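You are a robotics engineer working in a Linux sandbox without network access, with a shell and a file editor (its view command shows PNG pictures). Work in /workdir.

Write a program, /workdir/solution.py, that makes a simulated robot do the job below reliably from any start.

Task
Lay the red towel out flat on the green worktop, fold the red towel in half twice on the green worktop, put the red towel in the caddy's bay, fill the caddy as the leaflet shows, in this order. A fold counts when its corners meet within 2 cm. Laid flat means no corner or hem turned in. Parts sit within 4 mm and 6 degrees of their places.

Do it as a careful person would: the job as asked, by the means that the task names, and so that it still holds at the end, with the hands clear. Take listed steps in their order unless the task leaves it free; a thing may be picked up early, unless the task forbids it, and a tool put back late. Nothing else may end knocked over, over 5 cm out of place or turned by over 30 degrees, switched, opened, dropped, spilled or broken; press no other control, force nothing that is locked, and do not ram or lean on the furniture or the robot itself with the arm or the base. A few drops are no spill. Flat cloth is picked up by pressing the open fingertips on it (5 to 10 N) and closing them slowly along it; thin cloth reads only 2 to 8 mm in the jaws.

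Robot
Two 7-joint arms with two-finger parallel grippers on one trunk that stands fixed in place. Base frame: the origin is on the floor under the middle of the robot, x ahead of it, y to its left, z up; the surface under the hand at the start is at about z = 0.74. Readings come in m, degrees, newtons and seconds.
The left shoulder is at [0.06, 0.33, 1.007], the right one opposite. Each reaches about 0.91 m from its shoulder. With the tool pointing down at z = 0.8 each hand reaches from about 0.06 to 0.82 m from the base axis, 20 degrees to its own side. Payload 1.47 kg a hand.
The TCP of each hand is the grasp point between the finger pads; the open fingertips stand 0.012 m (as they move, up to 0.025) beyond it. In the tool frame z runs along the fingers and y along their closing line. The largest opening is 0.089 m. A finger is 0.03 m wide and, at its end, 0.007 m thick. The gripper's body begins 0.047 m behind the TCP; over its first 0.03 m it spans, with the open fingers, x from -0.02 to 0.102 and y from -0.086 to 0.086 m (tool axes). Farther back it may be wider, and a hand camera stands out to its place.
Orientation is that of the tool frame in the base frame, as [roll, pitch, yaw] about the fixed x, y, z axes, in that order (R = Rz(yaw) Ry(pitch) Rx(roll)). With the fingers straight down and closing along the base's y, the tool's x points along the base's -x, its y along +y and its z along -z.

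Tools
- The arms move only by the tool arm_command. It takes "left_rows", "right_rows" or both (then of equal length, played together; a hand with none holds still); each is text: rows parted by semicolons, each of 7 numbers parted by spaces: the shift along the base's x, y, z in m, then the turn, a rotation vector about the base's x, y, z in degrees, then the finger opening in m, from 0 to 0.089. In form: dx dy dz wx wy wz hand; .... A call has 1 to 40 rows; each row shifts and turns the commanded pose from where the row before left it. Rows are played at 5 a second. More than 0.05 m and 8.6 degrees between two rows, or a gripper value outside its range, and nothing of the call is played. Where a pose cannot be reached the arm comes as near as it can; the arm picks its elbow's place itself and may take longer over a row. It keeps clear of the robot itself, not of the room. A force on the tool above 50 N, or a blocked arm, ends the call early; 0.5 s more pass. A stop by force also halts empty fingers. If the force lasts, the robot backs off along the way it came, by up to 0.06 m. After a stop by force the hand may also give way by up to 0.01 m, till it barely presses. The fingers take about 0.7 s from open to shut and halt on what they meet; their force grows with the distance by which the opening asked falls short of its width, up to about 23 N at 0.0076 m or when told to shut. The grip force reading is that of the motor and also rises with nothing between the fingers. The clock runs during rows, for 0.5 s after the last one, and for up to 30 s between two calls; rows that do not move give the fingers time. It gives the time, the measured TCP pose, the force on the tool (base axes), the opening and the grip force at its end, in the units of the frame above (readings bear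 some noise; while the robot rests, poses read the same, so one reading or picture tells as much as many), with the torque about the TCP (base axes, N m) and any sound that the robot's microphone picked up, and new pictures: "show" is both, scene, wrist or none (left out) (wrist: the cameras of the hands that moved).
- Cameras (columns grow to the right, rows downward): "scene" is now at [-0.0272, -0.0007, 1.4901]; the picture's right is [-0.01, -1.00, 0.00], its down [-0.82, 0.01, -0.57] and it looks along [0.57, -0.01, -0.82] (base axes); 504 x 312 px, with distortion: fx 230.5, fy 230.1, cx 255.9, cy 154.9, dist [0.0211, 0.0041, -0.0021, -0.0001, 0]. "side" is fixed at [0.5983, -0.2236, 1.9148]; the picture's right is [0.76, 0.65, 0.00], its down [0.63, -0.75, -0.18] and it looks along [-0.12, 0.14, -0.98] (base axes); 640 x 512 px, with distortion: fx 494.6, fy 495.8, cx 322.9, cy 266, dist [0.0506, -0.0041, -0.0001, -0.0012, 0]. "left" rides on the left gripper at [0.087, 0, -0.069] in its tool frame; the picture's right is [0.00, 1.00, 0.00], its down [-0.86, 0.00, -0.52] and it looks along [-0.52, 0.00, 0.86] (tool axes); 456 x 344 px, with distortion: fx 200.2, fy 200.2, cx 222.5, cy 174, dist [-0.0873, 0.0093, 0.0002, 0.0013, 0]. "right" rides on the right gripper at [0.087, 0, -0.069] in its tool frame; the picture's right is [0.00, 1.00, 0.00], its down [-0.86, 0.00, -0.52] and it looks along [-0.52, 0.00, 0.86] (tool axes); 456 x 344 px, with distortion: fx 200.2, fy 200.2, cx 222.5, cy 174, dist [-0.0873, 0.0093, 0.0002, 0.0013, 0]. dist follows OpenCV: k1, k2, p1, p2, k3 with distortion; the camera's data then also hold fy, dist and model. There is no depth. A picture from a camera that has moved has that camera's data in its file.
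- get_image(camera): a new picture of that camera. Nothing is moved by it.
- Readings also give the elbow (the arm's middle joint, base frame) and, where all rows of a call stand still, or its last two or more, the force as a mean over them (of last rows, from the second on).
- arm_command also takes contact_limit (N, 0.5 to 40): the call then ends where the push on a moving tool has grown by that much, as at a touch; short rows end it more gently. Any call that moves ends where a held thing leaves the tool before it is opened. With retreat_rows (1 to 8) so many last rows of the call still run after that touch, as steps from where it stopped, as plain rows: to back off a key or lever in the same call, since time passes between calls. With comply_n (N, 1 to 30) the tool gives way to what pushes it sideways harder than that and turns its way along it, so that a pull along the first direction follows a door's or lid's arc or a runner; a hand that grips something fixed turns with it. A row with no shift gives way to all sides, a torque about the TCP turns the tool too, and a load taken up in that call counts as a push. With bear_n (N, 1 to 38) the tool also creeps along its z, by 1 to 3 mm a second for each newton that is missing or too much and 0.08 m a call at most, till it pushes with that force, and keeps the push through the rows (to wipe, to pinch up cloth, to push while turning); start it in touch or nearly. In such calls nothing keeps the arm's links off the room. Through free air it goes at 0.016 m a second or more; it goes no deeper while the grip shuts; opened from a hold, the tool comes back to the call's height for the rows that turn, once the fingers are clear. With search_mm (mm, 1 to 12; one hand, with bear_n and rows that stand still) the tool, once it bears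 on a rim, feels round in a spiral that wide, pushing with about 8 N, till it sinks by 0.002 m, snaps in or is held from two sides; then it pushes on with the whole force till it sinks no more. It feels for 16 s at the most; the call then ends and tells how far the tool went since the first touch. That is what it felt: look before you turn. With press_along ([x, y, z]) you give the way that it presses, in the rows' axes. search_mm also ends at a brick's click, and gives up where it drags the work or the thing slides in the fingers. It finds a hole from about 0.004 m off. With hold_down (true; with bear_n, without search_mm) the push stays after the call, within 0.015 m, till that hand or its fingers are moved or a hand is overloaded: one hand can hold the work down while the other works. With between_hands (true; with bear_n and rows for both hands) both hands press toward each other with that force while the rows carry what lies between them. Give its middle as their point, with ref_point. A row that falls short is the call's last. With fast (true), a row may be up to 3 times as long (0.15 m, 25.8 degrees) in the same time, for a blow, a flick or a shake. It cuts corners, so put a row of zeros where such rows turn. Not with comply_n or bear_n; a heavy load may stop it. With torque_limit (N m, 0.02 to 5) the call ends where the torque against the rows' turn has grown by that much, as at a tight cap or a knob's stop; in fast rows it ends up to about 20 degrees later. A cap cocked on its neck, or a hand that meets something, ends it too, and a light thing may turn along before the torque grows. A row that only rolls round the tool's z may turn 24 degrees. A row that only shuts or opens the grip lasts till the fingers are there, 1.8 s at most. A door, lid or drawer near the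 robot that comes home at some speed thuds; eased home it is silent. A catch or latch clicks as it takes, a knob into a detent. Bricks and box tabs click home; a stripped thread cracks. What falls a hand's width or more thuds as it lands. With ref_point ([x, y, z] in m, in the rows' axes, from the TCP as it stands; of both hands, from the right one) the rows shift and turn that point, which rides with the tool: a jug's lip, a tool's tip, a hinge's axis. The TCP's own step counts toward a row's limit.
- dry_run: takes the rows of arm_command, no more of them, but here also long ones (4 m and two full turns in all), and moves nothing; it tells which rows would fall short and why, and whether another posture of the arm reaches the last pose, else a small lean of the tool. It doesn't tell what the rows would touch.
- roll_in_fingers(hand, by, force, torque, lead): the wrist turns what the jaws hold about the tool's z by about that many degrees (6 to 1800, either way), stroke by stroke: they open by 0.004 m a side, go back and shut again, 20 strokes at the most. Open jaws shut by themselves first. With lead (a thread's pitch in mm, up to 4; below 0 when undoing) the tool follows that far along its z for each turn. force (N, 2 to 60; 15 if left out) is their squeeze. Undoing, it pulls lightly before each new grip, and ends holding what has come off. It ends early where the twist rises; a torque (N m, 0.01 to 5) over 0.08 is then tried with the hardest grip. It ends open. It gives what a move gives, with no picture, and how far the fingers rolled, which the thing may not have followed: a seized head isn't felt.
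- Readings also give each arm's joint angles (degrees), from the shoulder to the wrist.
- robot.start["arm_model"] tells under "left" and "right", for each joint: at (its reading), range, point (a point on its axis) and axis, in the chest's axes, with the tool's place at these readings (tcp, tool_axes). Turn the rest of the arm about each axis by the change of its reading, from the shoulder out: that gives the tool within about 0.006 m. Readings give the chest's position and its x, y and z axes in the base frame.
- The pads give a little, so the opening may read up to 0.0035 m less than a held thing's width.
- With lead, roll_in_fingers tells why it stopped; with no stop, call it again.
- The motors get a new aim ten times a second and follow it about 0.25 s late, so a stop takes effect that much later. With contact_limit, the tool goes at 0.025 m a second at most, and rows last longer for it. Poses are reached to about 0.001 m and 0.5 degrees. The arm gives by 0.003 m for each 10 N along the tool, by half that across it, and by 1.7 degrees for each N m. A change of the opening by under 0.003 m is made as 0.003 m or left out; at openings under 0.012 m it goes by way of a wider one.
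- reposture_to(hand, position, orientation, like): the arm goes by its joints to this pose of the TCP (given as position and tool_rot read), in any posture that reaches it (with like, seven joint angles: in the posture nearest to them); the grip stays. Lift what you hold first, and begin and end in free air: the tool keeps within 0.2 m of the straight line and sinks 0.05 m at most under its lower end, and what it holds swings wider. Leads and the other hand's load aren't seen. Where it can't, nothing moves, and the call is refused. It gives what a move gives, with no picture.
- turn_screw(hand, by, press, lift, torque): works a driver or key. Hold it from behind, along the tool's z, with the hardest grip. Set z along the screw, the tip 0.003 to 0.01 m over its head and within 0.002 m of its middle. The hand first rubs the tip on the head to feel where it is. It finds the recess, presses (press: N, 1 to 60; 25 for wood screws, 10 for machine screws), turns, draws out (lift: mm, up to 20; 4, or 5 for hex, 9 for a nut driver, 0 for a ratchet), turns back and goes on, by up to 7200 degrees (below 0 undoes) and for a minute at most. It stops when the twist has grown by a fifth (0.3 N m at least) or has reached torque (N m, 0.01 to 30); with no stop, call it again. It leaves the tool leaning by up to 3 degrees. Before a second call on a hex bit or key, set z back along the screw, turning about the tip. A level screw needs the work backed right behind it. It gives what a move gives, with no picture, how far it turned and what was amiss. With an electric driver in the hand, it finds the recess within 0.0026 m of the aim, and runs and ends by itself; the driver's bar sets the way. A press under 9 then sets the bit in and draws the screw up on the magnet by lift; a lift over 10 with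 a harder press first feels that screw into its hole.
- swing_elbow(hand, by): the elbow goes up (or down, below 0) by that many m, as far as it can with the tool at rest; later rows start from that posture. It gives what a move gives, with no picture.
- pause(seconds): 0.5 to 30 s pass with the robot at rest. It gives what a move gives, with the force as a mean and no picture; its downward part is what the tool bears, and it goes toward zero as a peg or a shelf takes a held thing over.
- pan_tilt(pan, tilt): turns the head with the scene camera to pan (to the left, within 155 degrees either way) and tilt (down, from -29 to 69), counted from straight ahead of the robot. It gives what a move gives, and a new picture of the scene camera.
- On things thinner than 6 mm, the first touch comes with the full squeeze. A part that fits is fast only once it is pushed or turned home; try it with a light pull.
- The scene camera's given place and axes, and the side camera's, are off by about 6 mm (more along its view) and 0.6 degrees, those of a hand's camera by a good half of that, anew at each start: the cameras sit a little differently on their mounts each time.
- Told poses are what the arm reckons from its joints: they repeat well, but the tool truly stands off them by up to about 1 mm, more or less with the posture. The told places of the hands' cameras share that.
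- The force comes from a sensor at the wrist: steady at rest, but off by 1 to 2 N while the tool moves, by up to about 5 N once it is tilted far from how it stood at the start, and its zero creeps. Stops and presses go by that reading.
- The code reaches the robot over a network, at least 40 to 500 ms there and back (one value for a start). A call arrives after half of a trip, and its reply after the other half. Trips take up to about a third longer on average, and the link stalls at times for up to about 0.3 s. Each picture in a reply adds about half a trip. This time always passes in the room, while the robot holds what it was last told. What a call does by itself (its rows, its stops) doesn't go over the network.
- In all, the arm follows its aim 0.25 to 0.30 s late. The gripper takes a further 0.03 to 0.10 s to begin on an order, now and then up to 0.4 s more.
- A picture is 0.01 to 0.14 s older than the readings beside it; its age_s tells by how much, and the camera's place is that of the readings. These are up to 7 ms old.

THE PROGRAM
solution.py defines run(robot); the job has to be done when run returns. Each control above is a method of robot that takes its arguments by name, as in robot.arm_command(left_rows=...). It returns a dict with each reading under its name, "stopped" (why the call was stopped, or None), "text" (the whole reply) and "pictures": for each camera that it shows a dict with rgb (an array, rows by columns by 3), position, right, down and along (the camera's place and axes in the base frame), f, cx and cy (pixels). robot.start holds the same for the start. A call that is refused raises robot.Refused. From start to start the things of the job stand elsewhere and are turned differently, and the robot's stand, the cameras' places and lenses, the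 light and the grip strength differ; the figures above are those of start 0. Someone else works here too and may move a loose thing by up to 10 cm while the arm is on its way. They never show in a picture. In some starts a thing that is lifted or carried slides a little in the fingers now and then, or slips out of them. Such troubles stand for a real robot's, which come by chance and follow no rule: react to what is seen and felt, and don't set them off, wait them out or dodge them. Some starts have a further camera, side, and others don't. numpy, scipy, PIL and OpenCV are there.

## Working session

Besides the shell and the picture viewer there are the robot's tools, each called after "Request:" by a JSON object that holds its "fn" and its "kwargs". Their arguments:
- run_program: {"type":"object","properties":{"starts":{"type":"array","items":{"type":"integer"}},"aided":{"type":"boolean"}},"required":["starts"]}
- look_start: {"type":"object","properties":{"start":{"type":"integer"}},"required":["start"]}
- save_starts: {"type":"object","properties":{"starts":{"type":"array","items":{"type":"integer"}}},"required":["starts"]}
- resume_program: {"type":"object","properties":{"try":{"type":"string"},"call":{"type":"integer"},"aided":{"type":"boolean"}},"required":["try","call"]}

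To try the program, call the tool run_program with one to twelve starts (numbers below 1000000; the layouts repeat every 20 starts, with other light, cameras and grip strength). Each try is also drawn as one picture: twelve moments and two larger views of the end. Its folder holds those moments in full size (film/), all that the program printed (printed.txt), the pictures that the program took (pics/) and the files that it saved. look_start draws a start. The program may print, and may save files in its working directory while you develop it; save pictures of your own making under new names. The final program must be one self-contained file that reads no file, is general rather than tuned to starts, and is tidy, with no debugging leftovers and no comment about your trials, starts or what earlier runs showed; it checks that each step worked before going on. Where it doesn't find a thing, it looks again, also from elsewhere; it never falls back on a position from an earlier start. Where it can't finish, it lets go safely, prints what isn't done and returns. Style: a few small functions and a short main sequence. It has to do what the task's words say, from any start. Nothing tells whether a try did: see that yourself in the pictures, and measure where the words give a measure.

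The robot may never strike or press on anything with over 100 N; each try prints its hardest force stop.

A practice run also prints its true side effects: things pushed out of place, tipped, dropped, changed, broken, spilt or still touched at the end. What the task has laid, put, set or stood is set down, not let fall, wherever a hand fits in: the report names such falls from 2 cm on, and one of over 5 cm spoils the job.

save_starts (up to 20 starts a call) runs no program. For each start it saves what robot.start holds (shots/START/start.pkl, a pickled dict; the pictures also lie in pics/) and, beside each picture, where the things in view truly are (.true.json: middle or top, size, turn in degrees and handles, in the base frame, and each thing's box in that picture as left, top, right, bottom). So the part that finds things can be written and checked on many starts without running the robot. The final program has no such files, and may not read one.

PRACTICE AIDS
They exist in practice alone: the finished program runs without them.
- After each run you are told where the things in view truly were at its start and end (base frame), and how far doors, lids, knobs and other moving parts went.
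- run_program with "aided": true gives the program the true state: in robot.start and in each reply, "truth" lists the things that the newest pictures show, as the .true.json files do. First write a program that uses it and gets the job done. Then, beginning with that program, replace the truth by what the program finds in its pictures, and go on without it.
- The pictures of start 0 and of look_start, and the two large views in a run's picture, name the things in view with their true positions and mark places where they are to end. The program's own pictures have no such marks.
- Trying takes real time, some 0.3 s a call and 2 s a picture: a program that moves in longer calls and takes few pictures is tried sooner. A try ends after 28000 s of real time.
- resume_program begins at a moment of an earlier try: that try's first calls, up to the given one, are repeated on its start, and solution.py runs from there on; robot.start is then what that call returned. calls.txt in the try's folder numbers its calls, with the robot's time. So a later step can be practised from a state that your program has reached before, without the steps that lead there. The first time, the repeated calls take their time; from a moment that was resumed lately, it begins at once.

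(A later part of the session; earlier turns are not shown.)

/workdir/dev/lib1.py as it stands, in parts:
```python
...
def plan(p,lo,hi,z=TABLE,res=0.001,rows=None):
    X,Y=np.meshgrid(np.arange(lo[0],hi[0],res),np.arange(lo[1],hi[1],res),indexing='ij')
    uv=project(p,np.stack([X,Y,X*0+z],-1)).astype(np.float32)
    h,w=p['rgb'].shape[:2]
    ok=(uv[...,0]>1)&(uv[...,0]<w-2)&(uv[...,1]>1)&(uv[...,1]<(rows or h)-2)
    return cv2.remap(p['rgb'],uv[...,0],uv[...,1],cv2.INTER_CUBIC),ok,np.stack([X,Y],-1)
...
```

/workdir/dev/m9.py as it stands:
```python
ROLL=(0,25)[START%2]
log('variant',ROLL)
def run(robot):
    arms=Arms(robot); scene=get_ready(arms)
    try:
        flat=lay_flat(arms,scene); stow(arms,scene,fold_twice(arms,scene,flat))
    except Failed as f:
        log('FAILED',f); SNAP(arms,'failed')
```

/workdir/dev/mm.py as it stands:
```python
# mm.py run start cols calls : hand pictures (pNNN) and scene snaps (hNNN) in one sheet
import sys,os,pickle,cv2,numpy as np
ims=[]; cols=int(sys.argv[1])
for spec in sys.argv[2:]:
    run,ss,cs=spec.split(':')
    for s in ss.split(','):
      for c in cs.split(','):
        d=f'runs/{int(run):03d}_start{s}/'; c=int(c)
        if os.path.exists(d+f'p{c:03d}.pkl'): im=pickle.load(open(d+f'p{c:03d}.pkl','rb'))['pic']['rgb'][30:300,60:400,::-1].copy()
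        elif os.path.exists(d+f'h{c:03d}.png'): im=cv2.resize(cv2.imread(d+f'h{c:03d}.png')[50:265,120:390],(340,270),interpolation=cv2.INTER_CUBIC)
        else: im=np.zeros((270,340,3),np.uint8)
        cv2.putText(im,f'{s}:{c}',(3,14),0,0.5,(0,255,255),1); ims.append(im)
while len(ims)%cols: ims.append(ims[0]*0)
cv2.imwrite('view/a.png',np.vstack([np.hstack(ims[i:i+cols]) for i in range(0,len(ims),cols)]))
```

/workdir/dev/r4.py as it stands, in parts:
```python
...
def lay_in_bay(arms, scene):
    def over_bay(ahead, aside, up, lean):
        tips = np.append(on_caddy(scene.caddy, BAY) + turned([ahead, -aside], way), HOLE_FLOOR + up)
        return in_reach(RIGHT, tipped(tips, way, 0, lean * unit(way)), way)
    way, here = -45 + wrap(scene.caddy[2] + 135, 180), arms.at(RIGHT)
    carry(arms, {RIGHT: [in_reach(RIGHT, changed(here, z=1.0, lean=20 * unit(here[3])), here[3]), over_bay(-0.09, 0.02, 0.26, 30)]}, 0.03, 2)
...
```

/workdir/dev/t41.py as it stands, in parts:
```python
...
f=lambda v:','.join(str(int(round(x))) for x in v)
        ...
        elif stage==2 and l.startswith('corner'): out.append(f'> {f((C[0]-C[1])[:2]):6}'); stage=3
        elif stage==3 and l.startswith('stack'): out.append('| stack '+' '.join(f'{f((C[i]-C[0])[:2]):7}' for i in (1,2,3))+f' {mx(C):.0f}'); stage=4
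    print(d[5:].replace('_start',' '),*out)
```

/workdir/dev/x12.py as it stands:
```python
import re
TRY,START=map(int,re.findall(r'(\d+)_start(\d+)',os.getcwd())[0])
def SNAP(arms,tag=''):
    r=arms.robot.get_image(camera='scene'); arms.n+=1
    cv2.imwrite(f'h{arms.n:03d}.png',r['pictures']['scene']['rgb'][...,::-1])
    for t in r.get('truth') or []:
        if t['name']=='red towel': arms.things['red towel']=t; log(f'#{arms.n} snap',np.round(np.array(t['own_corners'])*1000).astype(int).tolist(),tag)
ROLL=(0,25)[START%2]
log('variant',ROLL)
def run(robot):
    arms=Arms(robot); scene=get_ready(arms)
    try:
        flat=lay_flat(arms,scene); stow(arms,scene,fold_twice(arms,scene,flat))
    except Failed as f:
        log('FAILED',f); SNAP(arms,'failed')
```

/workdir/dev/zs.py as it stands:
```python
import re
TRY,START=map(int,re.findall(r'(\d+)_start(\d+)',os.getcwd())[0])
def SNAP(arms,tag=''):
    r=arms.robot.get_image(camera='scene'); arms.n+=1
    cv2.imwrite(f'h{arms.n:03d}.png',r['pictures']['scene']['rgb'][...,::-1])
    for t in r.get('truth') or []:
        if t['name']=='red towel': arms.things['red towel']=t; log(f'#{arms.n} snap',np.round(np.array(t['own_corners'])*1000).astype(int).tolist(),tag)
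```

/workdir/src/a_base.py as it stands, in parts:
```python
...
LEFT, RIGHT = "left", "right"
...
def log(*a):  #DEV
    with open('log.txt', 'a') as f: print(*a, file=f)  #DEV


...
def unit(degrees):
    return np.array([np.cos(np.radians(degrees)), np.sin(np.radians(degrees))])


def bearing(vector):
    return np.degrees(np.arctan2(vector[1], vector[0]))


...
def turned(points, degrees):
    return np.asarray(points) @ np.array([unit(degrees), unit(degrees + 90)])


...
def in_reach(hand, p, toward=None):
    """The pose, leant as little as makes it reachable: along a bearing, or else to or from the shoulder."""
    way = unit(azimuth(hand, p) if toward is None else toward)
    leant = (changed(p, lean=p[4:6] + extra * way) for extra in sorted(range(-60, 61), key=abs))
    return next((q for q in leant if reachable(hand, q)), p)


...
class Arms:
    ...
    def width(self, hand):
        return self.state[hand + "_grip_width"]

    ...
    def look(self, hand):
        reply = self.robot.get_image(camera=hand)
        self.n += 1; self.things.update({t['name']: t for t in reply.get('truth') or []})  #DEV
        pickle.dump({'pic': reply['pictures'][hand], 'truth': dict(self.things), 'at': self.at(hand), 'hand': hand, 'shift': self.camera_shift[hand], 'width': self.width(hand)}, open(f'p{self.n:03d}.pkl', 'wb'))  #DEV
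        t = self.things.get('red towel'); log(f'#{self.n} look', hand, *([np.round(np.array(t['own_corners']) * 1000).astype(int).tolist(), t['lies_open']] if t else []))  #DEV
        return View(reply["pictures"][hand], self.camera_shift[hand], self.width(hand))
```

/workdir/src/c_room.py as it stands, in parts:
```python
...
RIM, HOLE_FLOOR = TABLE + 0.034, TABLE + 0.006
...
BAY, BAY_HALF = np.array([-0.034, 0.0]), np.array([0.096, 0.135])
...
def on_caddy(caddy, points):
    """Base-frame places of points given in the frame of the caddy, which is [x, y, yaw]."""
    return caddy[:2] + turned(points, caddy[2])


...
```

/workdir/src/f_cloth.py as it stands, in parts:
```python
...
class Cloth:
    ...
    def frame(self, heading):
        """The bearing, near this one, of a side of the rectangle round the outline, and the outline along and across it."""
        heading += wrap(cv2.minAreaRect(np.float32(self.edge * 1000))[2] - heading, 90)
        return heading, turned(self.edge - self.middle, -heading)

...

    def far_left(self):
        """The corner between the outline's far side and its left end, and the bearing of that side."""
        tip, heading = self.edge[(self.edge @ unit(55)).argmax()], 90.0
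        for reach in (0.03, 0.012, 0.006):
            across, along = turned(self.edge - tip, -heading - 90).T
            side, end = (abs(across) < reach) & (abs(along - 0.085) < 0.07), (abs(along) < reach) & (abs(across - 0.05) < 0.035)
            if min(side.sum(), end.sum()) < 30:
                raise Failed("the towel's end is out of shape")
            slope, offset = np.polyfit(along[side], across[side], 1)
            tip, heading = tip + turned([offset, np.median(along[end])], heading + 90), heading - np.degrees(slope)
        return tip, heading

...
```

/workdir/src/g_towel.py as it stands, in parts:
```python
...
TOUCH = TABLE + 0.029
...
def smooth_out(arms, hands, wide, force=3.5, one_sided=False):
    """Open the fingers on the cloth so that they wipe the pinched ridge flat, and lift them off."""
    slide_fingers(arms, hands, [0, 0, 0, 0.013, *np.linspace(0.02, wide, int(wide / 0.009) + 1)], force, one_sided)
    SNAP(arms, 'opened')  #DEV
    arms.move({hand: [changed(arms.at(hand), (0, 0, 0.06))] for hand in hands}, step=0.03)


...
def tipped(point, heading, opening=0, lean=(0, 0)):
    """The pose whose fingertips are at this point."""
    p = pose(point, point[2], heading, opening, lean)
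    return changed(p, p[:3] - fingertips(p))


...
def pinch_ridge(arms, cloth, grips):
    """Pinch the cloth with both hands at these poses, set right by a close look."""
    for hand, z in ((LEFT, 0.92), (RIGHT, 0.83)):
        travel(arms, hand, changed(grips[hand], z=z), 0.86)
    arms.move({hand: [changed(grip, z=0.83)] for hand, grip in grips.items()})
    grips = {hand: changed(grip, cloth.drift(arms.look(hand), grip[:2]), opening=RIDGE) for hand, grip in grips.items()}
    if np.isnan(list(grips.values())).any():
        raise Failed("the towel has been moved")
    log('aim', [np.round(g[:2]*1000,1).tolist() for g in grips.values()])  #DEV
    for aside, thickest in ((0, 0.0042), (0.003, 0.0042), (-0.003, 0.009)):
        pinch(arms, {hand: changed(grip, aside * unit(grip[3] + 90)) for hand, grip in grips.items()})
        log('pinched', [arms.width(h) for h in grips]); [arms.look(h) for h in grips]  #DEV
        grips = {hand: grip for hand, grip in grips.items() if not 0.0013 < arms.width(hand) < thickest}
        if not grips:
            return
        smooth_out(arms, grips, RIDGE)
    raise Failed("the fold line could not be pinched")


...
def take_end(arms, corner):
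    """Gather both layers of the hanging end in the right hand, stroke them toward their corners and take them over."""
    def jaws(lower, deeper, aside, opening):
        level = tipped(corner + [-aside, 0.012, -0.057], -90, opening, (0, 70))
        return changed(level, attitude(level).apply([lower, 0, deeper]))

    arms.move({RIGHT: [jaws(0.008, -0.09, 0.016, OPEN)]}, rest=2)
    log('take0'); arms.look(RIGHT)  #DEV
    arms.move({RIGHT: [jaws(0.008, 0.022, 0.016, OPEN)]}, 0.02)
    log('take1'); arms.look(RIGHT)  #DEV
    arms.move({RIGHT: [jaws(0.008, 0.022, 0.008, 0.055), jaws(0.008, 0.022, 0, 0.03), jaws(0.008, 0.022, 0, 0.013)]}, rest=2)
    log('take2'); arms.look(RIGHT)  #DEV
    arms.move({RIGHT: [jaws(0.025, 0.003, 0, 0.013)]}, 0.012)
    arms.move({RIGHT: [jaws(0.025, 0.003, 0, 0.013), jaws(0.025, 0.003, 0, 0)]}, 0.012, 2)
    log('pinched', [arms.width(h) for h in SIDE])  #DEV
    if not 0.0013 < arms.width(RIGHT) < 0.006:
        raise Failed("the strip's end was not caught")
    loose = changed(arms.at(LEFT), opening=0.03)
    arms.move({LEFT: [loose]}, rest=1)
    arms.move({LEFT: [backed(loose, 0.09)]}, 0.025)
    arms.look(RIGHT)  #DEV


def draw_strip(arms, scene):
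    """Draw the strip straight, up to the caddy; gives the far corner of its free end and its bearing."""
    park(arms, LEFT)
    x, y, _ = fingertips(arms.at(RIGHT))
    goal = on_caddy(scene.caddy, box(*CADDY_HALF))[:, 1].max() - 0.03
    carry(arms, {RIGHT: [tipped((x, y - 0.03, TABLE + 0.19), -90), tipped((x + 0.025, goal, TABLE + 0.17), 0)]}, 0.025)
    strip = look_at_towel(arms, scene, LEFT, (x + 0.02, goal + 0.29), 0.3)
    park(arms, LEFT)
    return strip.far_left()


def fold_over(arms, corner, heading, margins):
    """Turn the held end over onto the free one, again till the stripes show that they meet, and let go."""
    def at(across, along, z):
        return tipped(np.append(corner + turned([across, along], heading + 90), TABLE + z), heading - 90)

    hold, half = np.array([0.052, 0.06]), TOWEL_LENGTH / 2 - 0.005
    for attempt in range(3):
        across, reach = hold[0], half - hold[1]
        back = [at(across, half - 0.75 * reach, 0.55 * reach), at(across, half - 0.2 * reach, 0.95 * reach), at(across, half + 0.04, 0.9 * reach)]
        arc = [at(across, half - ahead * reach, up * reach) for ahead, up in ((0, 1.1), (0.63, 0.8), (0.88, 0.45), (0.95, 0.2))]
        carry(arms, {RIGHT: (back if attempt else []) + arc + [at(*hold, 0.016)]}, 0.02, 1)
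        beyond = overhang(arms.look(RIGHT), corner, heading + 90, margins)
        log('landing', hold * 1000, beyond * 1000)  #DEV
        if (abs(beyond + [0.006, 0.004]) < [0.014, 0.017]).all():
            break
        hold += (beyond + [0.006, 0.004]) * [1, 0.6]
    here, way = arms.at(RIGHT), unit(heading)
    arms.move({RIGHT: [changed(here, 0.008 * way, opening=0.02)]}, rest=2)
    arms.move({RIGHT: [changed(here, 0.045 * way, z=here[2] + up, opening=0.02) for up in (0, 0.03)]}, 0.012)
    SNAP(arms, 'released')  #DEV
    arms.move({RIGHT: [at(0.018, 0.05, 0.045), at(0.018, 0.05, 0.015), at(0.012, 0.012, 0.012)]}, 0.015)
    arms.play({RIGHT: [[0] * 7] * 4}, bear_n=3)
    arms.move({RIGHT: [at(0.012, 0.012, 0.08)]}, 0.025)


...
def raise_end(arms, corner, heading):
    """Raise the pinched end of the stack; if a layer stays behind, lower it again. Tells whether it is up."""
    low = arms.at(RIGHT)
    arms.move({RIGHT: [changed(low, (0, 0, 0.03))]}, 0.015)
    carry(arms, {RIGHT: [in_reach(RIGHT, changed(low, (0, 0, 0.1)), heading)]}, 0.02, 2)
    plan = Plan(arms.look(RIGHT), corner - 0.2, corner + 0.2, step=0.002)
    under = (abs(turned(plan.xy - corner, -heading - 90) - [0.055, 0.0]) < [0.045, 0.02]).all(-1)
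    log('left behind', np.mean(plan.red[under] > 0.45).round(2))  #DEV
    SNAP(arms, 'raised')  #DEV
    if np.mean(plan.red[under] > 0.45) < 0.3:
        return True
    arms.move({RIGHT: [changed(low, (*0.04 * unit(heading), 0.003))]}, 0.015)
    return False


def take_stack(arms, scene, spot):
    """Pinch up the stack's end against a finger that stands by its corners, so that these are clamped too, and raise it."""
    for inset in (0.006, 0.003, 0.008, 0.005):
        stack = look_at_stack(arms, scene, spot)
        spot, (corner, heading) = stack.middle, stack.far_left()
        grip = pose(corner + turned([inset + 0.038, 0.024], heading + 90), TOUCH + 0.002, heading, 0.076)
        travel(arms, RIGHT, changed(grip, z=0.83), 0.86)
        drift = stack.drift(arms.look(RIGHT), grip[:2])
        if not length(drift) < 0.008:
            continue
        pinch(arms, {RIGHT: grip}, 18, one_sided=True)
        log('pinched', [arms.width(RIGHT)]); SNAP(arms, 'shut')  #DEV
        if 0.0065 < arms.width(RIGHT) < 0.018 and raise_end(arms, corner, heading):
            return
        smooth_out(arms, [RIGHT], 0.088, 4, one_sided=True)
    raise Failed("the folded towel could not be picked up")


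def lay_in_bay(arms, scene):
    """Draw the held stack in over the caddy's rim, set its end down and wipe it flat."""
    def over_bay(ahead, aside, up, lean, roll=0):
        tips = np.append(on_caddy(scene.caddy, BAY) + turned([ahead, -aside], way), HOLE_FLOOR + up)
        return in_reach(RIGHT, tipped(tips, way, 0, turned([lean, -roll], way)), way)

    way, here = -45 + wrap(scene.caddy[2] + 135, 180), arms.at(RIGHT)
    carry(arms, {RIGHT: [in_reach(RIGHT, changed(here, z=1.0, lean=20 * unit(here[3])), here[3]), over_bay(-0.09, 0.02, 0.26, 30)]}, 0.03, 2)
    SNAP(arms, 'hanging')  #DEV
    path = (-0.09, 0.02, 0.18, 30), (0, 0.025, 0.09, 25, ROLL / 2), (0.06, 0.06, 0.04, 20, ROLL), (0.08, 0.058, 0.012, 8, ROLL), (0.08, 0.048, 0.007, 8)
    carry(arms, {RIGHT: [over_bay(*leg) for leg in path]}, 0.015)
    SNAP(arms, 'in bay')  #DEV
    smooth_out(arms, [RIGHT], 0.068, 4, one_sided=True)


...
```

```bash
cd /workdir; for s in 175 178; do echo $s; sed -n '/^stack/,$p' runs/065_start$s/log.txt | grep -v "swing\|drift" | cut -c1-190; done; sed -n '/^corner/,/^stack/p' runs/065_start173/log.txt | cut -c1-150; python3 dev/mm.py 4 65:175:96,98,105,108 65:178:191,194,200,206 65:173:107,110,117 65:179:143
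```

```text
175
stack [155.616 223.878]
#97 t=235.9 (4.9) R [0.501 0.093 0.83 ] [91  0  0] F[0.0, 0.0, 0.0] w0.0755 j[ 20  40  31  90 -24  57 -33] 
#98 look right [[546, 116, 743], [540, 114, 741], [539, 110, 746], [537, 113, 744]] 0.27
#99 t=237.5 (1.6) R [0.502 0.093 0.771] [91  0  0] F[0.0, 0.0, 0.5] w0.0755 j[ 21  45  29  91 -26  51 -32] 
#100 t=240.8 (3.3) R [0.541 0.099 0.769] [91  0  1] F[-4.6, -1.3, 18.5] w0.0112 j[ 22  51  28  81 -26  54 -35] 
pinched [0.0112]
#101 snap [[556, 119, 741], [555, 113, 741], [545, 116, 746], [545, 117, 747]] shut
#102 t=242.6 (1.8) R [0.54  0.093 0.785] [91  0  0] F[-0.1, -0.3, 0.0] w0.0109 j[ 21  49  28  82 -25  55 -36] 
#103 t=244.8 (2.2) R [0.54  0.099 0.87 ] [91  0  0] F[0.0, -0.3, -0.3] w0.0109 j[ 21  43  30  76 -22  66 -38] 
#104 look right [[549, 121, 834], [546, 116, 830], [545, 116, 846], [544, 117, 848]] 0.15
left behind 0.16
#105 snap [[549, 120, 834], [546, 116, 830], [545, 116, 846], [544, 117, 848]] raised
#106 t=250.9 (6.1) R [ 0.438 -0.288  1.027] [-1 30  0] F[0.0, 0.1, -0.1] w0.0095 j[-18 -45  24 153  22  40  -8] 
#107 snap [[562, -94, 742], [557, -104, 741], [461, -289, 1013], [562, -310, 813]] hanging
#108 t=258.0 (7.1) R [ 0.618 -0.319  0.777] [-1  8  0] F[-0.1, 0.0, 0.1] w0.0027 j[-153  -31  153  115   25   31  -16] 
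#109 snap [[558, -94, 743], [554, -108, 741], [634, -319, 763], [589, -318, 747]] in bay
#110 t=261.6 (3.6) R [ 0.619 -0.285  0.769] [-1  8  0] F[0.0, -0.2, 0.4] w0.0683 j[-149  -33  153  114   26   30  -12] 
#111 snap [[558, -94, 742], [554, -108, 741], [652, -313, 747], [594, -303, 749]] opened
#112 t=263.2 (1.6) R [ 0.618 -0.285  0.828] [-1  8  0] F[-0.1, -0.2, -0.1] w0.0683 j[-142  -27  144  114   24   38  -10] 
#113 t=265.7 (2.5) R [ 0.475 -0.269  0.986] [ 0 20  0] F[0.1, 0.0, -0.1] w0.0884 j[-136   28  149  143  -27   44   30] 
RECOVER right
#114 t=267.9 (2.2) R [ 0.33  -0.33   1.151] [0 0 0] F[0.0, 0.2, -0.2] w0.0884 j[-138   43  157  118  -16  102   21] 
#115 t=272.3 reposture right [0.0, -42.7, 0.1, 107.0, -0.2, 95.7, 0.0] None
#116 t=275.7 (3.4) R [ 0.474 -0.27   0.986] [ 0 20  0] F[0.0, 0.0, 0.0] w0.0884 j[  1 -24   8 144   1  40   8] 
#117 look right [[558, -94, 742], [554, -108, 741], [652, -314, 747], [594, -303, 749]] 0.33
bay 6537 2108
stowed
FAILED the towel did not come to lie in the bay
#118 snap [[558, -94, 742], [554, -108, 741], [652, -314, 747], [594, -303, 749]] failed
178
stack [158.287 228.57 ]
#192 t=456.9 (4.6) R [0.392 0.038 0.83 ] [90  0  0] F[0.3, 0.1, 0.1] w0.0756 j[ 23  17  26 122 -11  43 -34] 
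#193 look right [[427, 65, 745], [436, 60, 741], [428, 57, 746], [420, 62, 746]] 0.27
#194 t=458.4 (1.5) R [0.39  0.038 0.771] [90  0  0] F[-0.1, -0.1, 0.2] w0.0756 j[ 25  25  23 123 -16  36 -30] 
#195 t=461.7 (3.3) R [0.429 0.043 0.769] [90  0  1] F[-4.3, 0.1, 17.1] w0.0116 j[ 24  29  22 116 -17  38 -33] 
pinched [0.0116]
#196 snap [[432, 68, 745], [447, 63, 741], [433, 62, 744], [433, 67, 750]] shut
#197 t=463.2 (1.5) R [0.428 0.038 0.789] [90  0  0] F[0.3, 0.0, 0.0] w0.0112 j[ 23  26  23 116 -15  40 -35] 
#198 t=465.1 (1.9) R [0.429 0.043 0.869] [90  0  0] F[0.2, 0.1, -0.3] w0.0112 j[ 21  18  26 113 -10  51 -38] 
#199 look right [[432, 68, 842], [440, 61, 824], [433, 62, 844], [432, 67, 848]] 0.16
left behind 0.36
#200 snap [[432, 68, 842], [440, 61, 824], [433, 62, 843], [432, 67, 848]] raised
#201 t=467.6 (2.5) R [0.429 0.083 0.773] [90  0  1] F[0.1, -0.6, 2.7] w0.0112 j[ 28  33  22 109 -18  41 -30] 
#202 t=471.1 (3.5) R [0.385 0.084 0.764] [90  0  1] F[0.2, 0.2, 0.2] w0.0876 j[ 29  30  23 116 -18  37 -26] 
#203 snap [[401, 130, 741], [413, 124, 741], [409, 124, 742], [404, 127, 742]] opened
#204 t=472.6 (1.5) R [0.386 0.083 0.824] [90  0  1] F[0.4, -0.1, 0.6] w0.0876 j[ 27  23  26 115 -14  44 -29] 
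#205 t=476.8 (4.2) R [ 0.277 -0.048  0.915] [ 0 20  0] F[0.1, 0.4, 0.2] w0.0876 j[ 22 -32  38 155   4  41  56] 
#206 look right [[402, 130, 741], [413, 124, 741], [409, 124, 743], [404, 127, 742]] 0.25
stack [153.925 227.471]
FAILED the towel's end is out of shape
#207 snap [[402, 130, 741], [413, 124, 741], [409, 124, 743], [404, 127, 742]] failed
corner [549.228 169.479] 89.48582103944322 [-126.472 -199.743]
#106 t=258.9 (5.8) R [0.496 0.11  0.781] [-1  0  0] F[0.4, -0.1, 0.5] w0.0028 j[38 42  9 89 -8 50 50] 
#107 look right [[552, 105, 779], [547, 123, 771], [545, 170, 742], [541, 172, 741]] 0.26
landing [52. 60.] [-9.137 -1.575]
#108 t=260.4 (1.5) R [0.496 0.117 0.781] [0 0 0] F[-0.2, 0.1, 0.0] w0.02 j[39 43  9 88 -8 50 51] 
#109 t=262.4 (2.0) R [0.496 0.155 0.811] [0 0 0] F[-0.1, 0.0, -0.2] w0.02 j[42 46  9 77 -8 58 53] 
#110 snap [[549, 149, 753], [544, 151, 744], [545, 171, 742], [541, 172, 741]] released
#111 t=265.3 (2.9) R [0.537 0.158 0.777] [-1  0  0] F[0.0, -0.2, 0.2] w0.0 j[41 56  8 64 -8 60 50] 
#112 t=266.7 (1.4) R [0.537 0.158 0.771] [-1  0  0] F[-0.1, -0.1, 0.6] w0.0 j[41 57  8 64 -8 60 50] 
#113 t=268.0 (1.3) R [0.537 0.158 0.845] [-1  0  0] F[-0.4, -0.1, -0.4] w0.0 j[41 51  8 62 -7 68 49] 
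#114 t=272.1 (4.1) R [ 0.449 -0.293  1.064] [ 0 20  0] F[-0.3, 0.3, -0.3] w0.0884 j[ 18 -34 -10 138 -10  56  13] 
#115 look right [[548, 153, 751], [544, 152, 744], [545, 171, 742], [541, 172, 741]] 0.25
caddy match 0.79380035
#116 t=276.1 (4.0) R [0.393 0.07  0.916] [ 0 20  0] F[-0.3, -0.1, 0.3] w0.0884 j[ 29   7  27 122 -29  44  76] 
#117 look right [[548, 153, 751], [544, 152, 744], [545, 171, 742], [541, 172, 741]] 0.25
stack [156.638 223.699]
```

View /workdir/view/a.png

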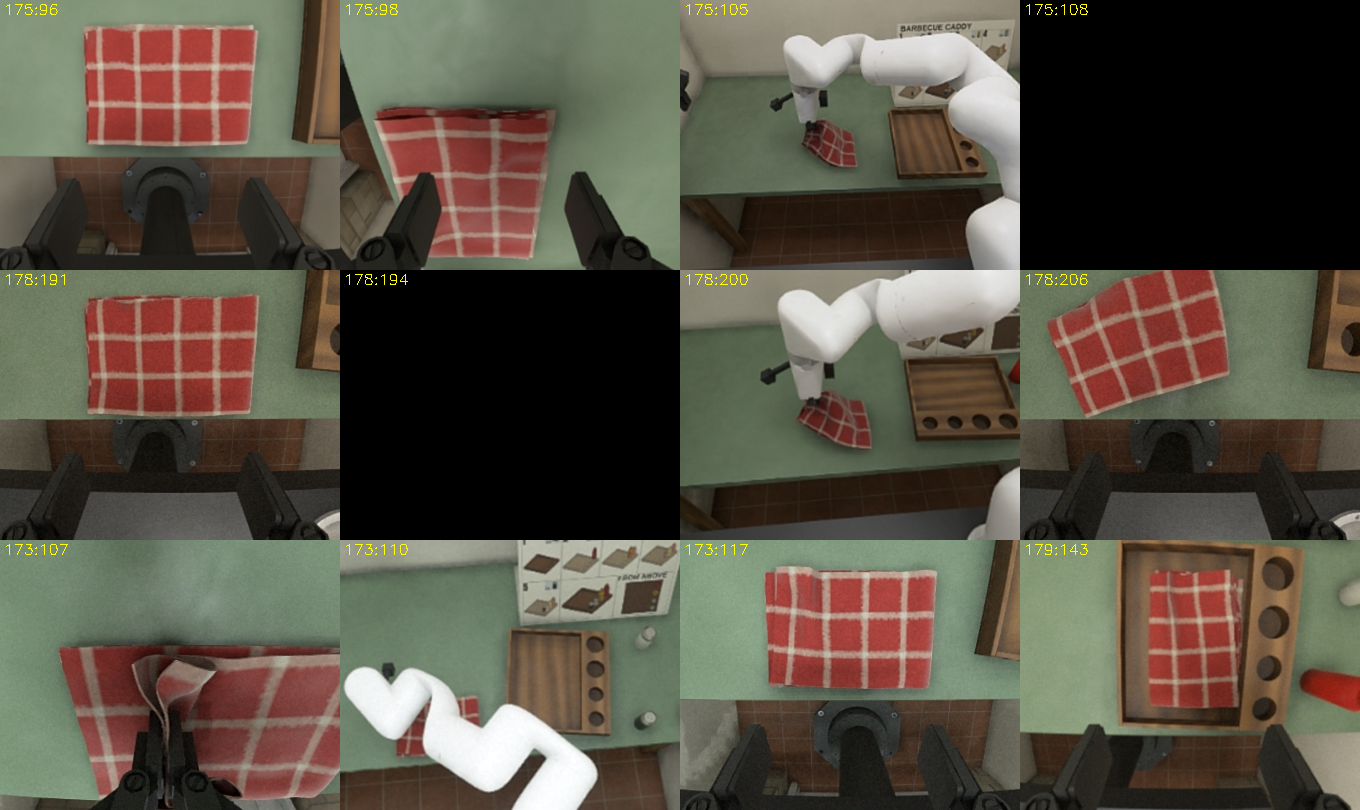

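```bash
cd /workdir; cp src/g_towel.py dev/g_towel_065.py; python3 - <<'P'
s=open('src/g_towel.py').read()
def rep(a,b):
    global s
    assert s.count(a)==1,a
    s=s.replace(a,b)
rep("((0, 0.0042), (0.003, 0.0042), (-0.003, 0.009))","((0, 0.0052), (0.003, 0.0052), (-0.003, 0.014))")
rep("""    log('take0'); arms.look(RIGHT)  #DEV
""","")
rep("""    log('take2'); arms.look(RIGHT)  #DEV
""","")
rep("""    def over_bay(ahead, aside, up, lean, roll=0):
        tips = np.append(on_caddy(scene.caddy, BAY) + turned([ahead, -aside], way), HOLE_FLOOR + up)
        return in_reach(RIGHT, tipped(tips, way, 0, turned([lean, -roll], way)), way)
""","""    def over_bay(ahead, aside, up, lean):
        tips = np.append(on_caddy(scene.caddy, BAY) + turned([ahead, -aside], way), HOLE_FLOOR + up)
        return in_reach(RIGHT, tipped(tips, way, 0, lean * unit(way)), way)
""")
rep("""(0, 0.025, 0.09, 25, ROLL / 2), (0.06, 0.06, 0.04, 20, ROLL), (0.08, 0.058, 0.012, 8, ROLL), (0.08, 0.048, 0.007, 8)""",
    """(0, 0.025, 0.09, 25), (0.06, 0.06, 0.04, 20), (0.08, 0.062, 0.012, 8), (0.08, 0.052, 0.007, 8)""")
rep("smooth_out(arms, [RIGHT], 0.068, 4, one_sided=True)","smooth_out(arms, [RIGHT], 0.08, 4, one_sided=True)")
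rep("smooth_out(arms, [RIGHT], 0.088, 4, one_sided=True)","smooth_out(arms, [RIGHT], 0.08, 4, one_sided=True)")
rep("(0.006, 0.003, 0.008, 0.005)","(0.005, 0.008, 0.003, 0.005)")
rep("[inset + 0.038, 0.024], heading + 90), TOUCH + 0.002, heading, 0.076)","[inset + 0.0435, 0.024], heading + 90), TOUCH + 0.002, heading, 0.087)")
rep("0.0065 < arms.width(RIGHT) < 0.018","0.0048 < arms.width(RIGHT) < 0.018")
rep("if np.mean(plan.red[under] > 0.45) < 0.3:","if np.mean(plan.red[under] > 0.45) < 0.45:")
rep("stack.middle, stack.far_left()","stack.middle, stack.far_left(stack.frame(90)[0])")
rep("return strip.far_left()","return strip.far_left(90)")
rep("[at(0.018, 0.05, 0.045), at(0.018, 0.05, 0.015), at(0.012, 0.012, 0.012)]","[at(0.018, 0.085, 0.045), at(0.018, 0.085, 0.012), at(0.018, 0.07, 0.009), at(0.012, 0.012, 0.009)]")
open('src/g_towel.py','w').write(s)
s=open('src/f_cloth.py').read()
rep("def far_left(self):","def far_left(self, heading):")
rep('"""The corner between the outline\'s far side and its left end, and the bearing of that side."""','"""The corner between the outline\'s far side, which has about this bearing, and its left end, and that side\'s bearing."""')
rep("tip, heading = self.edge[(self.edge @ unit(55)).argmax()], 90.0","tip = self.edge[(self.edge @ unit(heading - 35)).argmax()]")
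open('src/f_cloth.py','w').write(s)
s=open('dev/t41.py').read()
rep("        elif stage==3 and l.startswith('stack')","        elif stage==3 and m and 'released' in m[4]: out.append('| rel '+' '.join(f'{f(C[i]-C[0]):10}' for i in (2,3)))\n        elif stage==3 and l.startswith('stack')")
open('dev/t41.py','w').write(s)
P
sed -i '1,2d' dev/m9.py; cat dev/zs.py dev/m9.py > dev/x12.py; sh dev/mk.sh dev/x12.py; grep -h "left behind" -A1 runs/05[3456]*/log.txt | python3 -c "
import sys,re,numpy as np,itertools
L=sys.stdin.read().split('\n'); o=[]
for a,b in zip(L,L[1:]):
    m=re.search(r'(\[\[.*\]\])',b)
    if a.startswith('left') and m:
        C=np.array(eval(m[1])); o.append((float(a.split()[2]),int(max(np.linalg.norm(p-q) for p,q in itertools.combinations(C,2)))))
print(sorted(o)[-25:])"
```

```text
1453 solution.py
[(0.02, 17), (0.02, 18), (0.02, 19), (0.02, 23), (0.03, 23), (0.04, 16), (0.04, 28), (0.05, 21), (0.05, 104), (0.06, 12), (0.06, 28), (0.08, 17), (0.08, 19), (0.1, 8), (0.1, 16), (0.12, 10), (0.13, 33), (0.16, 15), (0.17, 13), (0.2, 14), (0.36, 78), (0.38, 107), (0.42, 93), (0.62, 85), (0.63, 108)]
```

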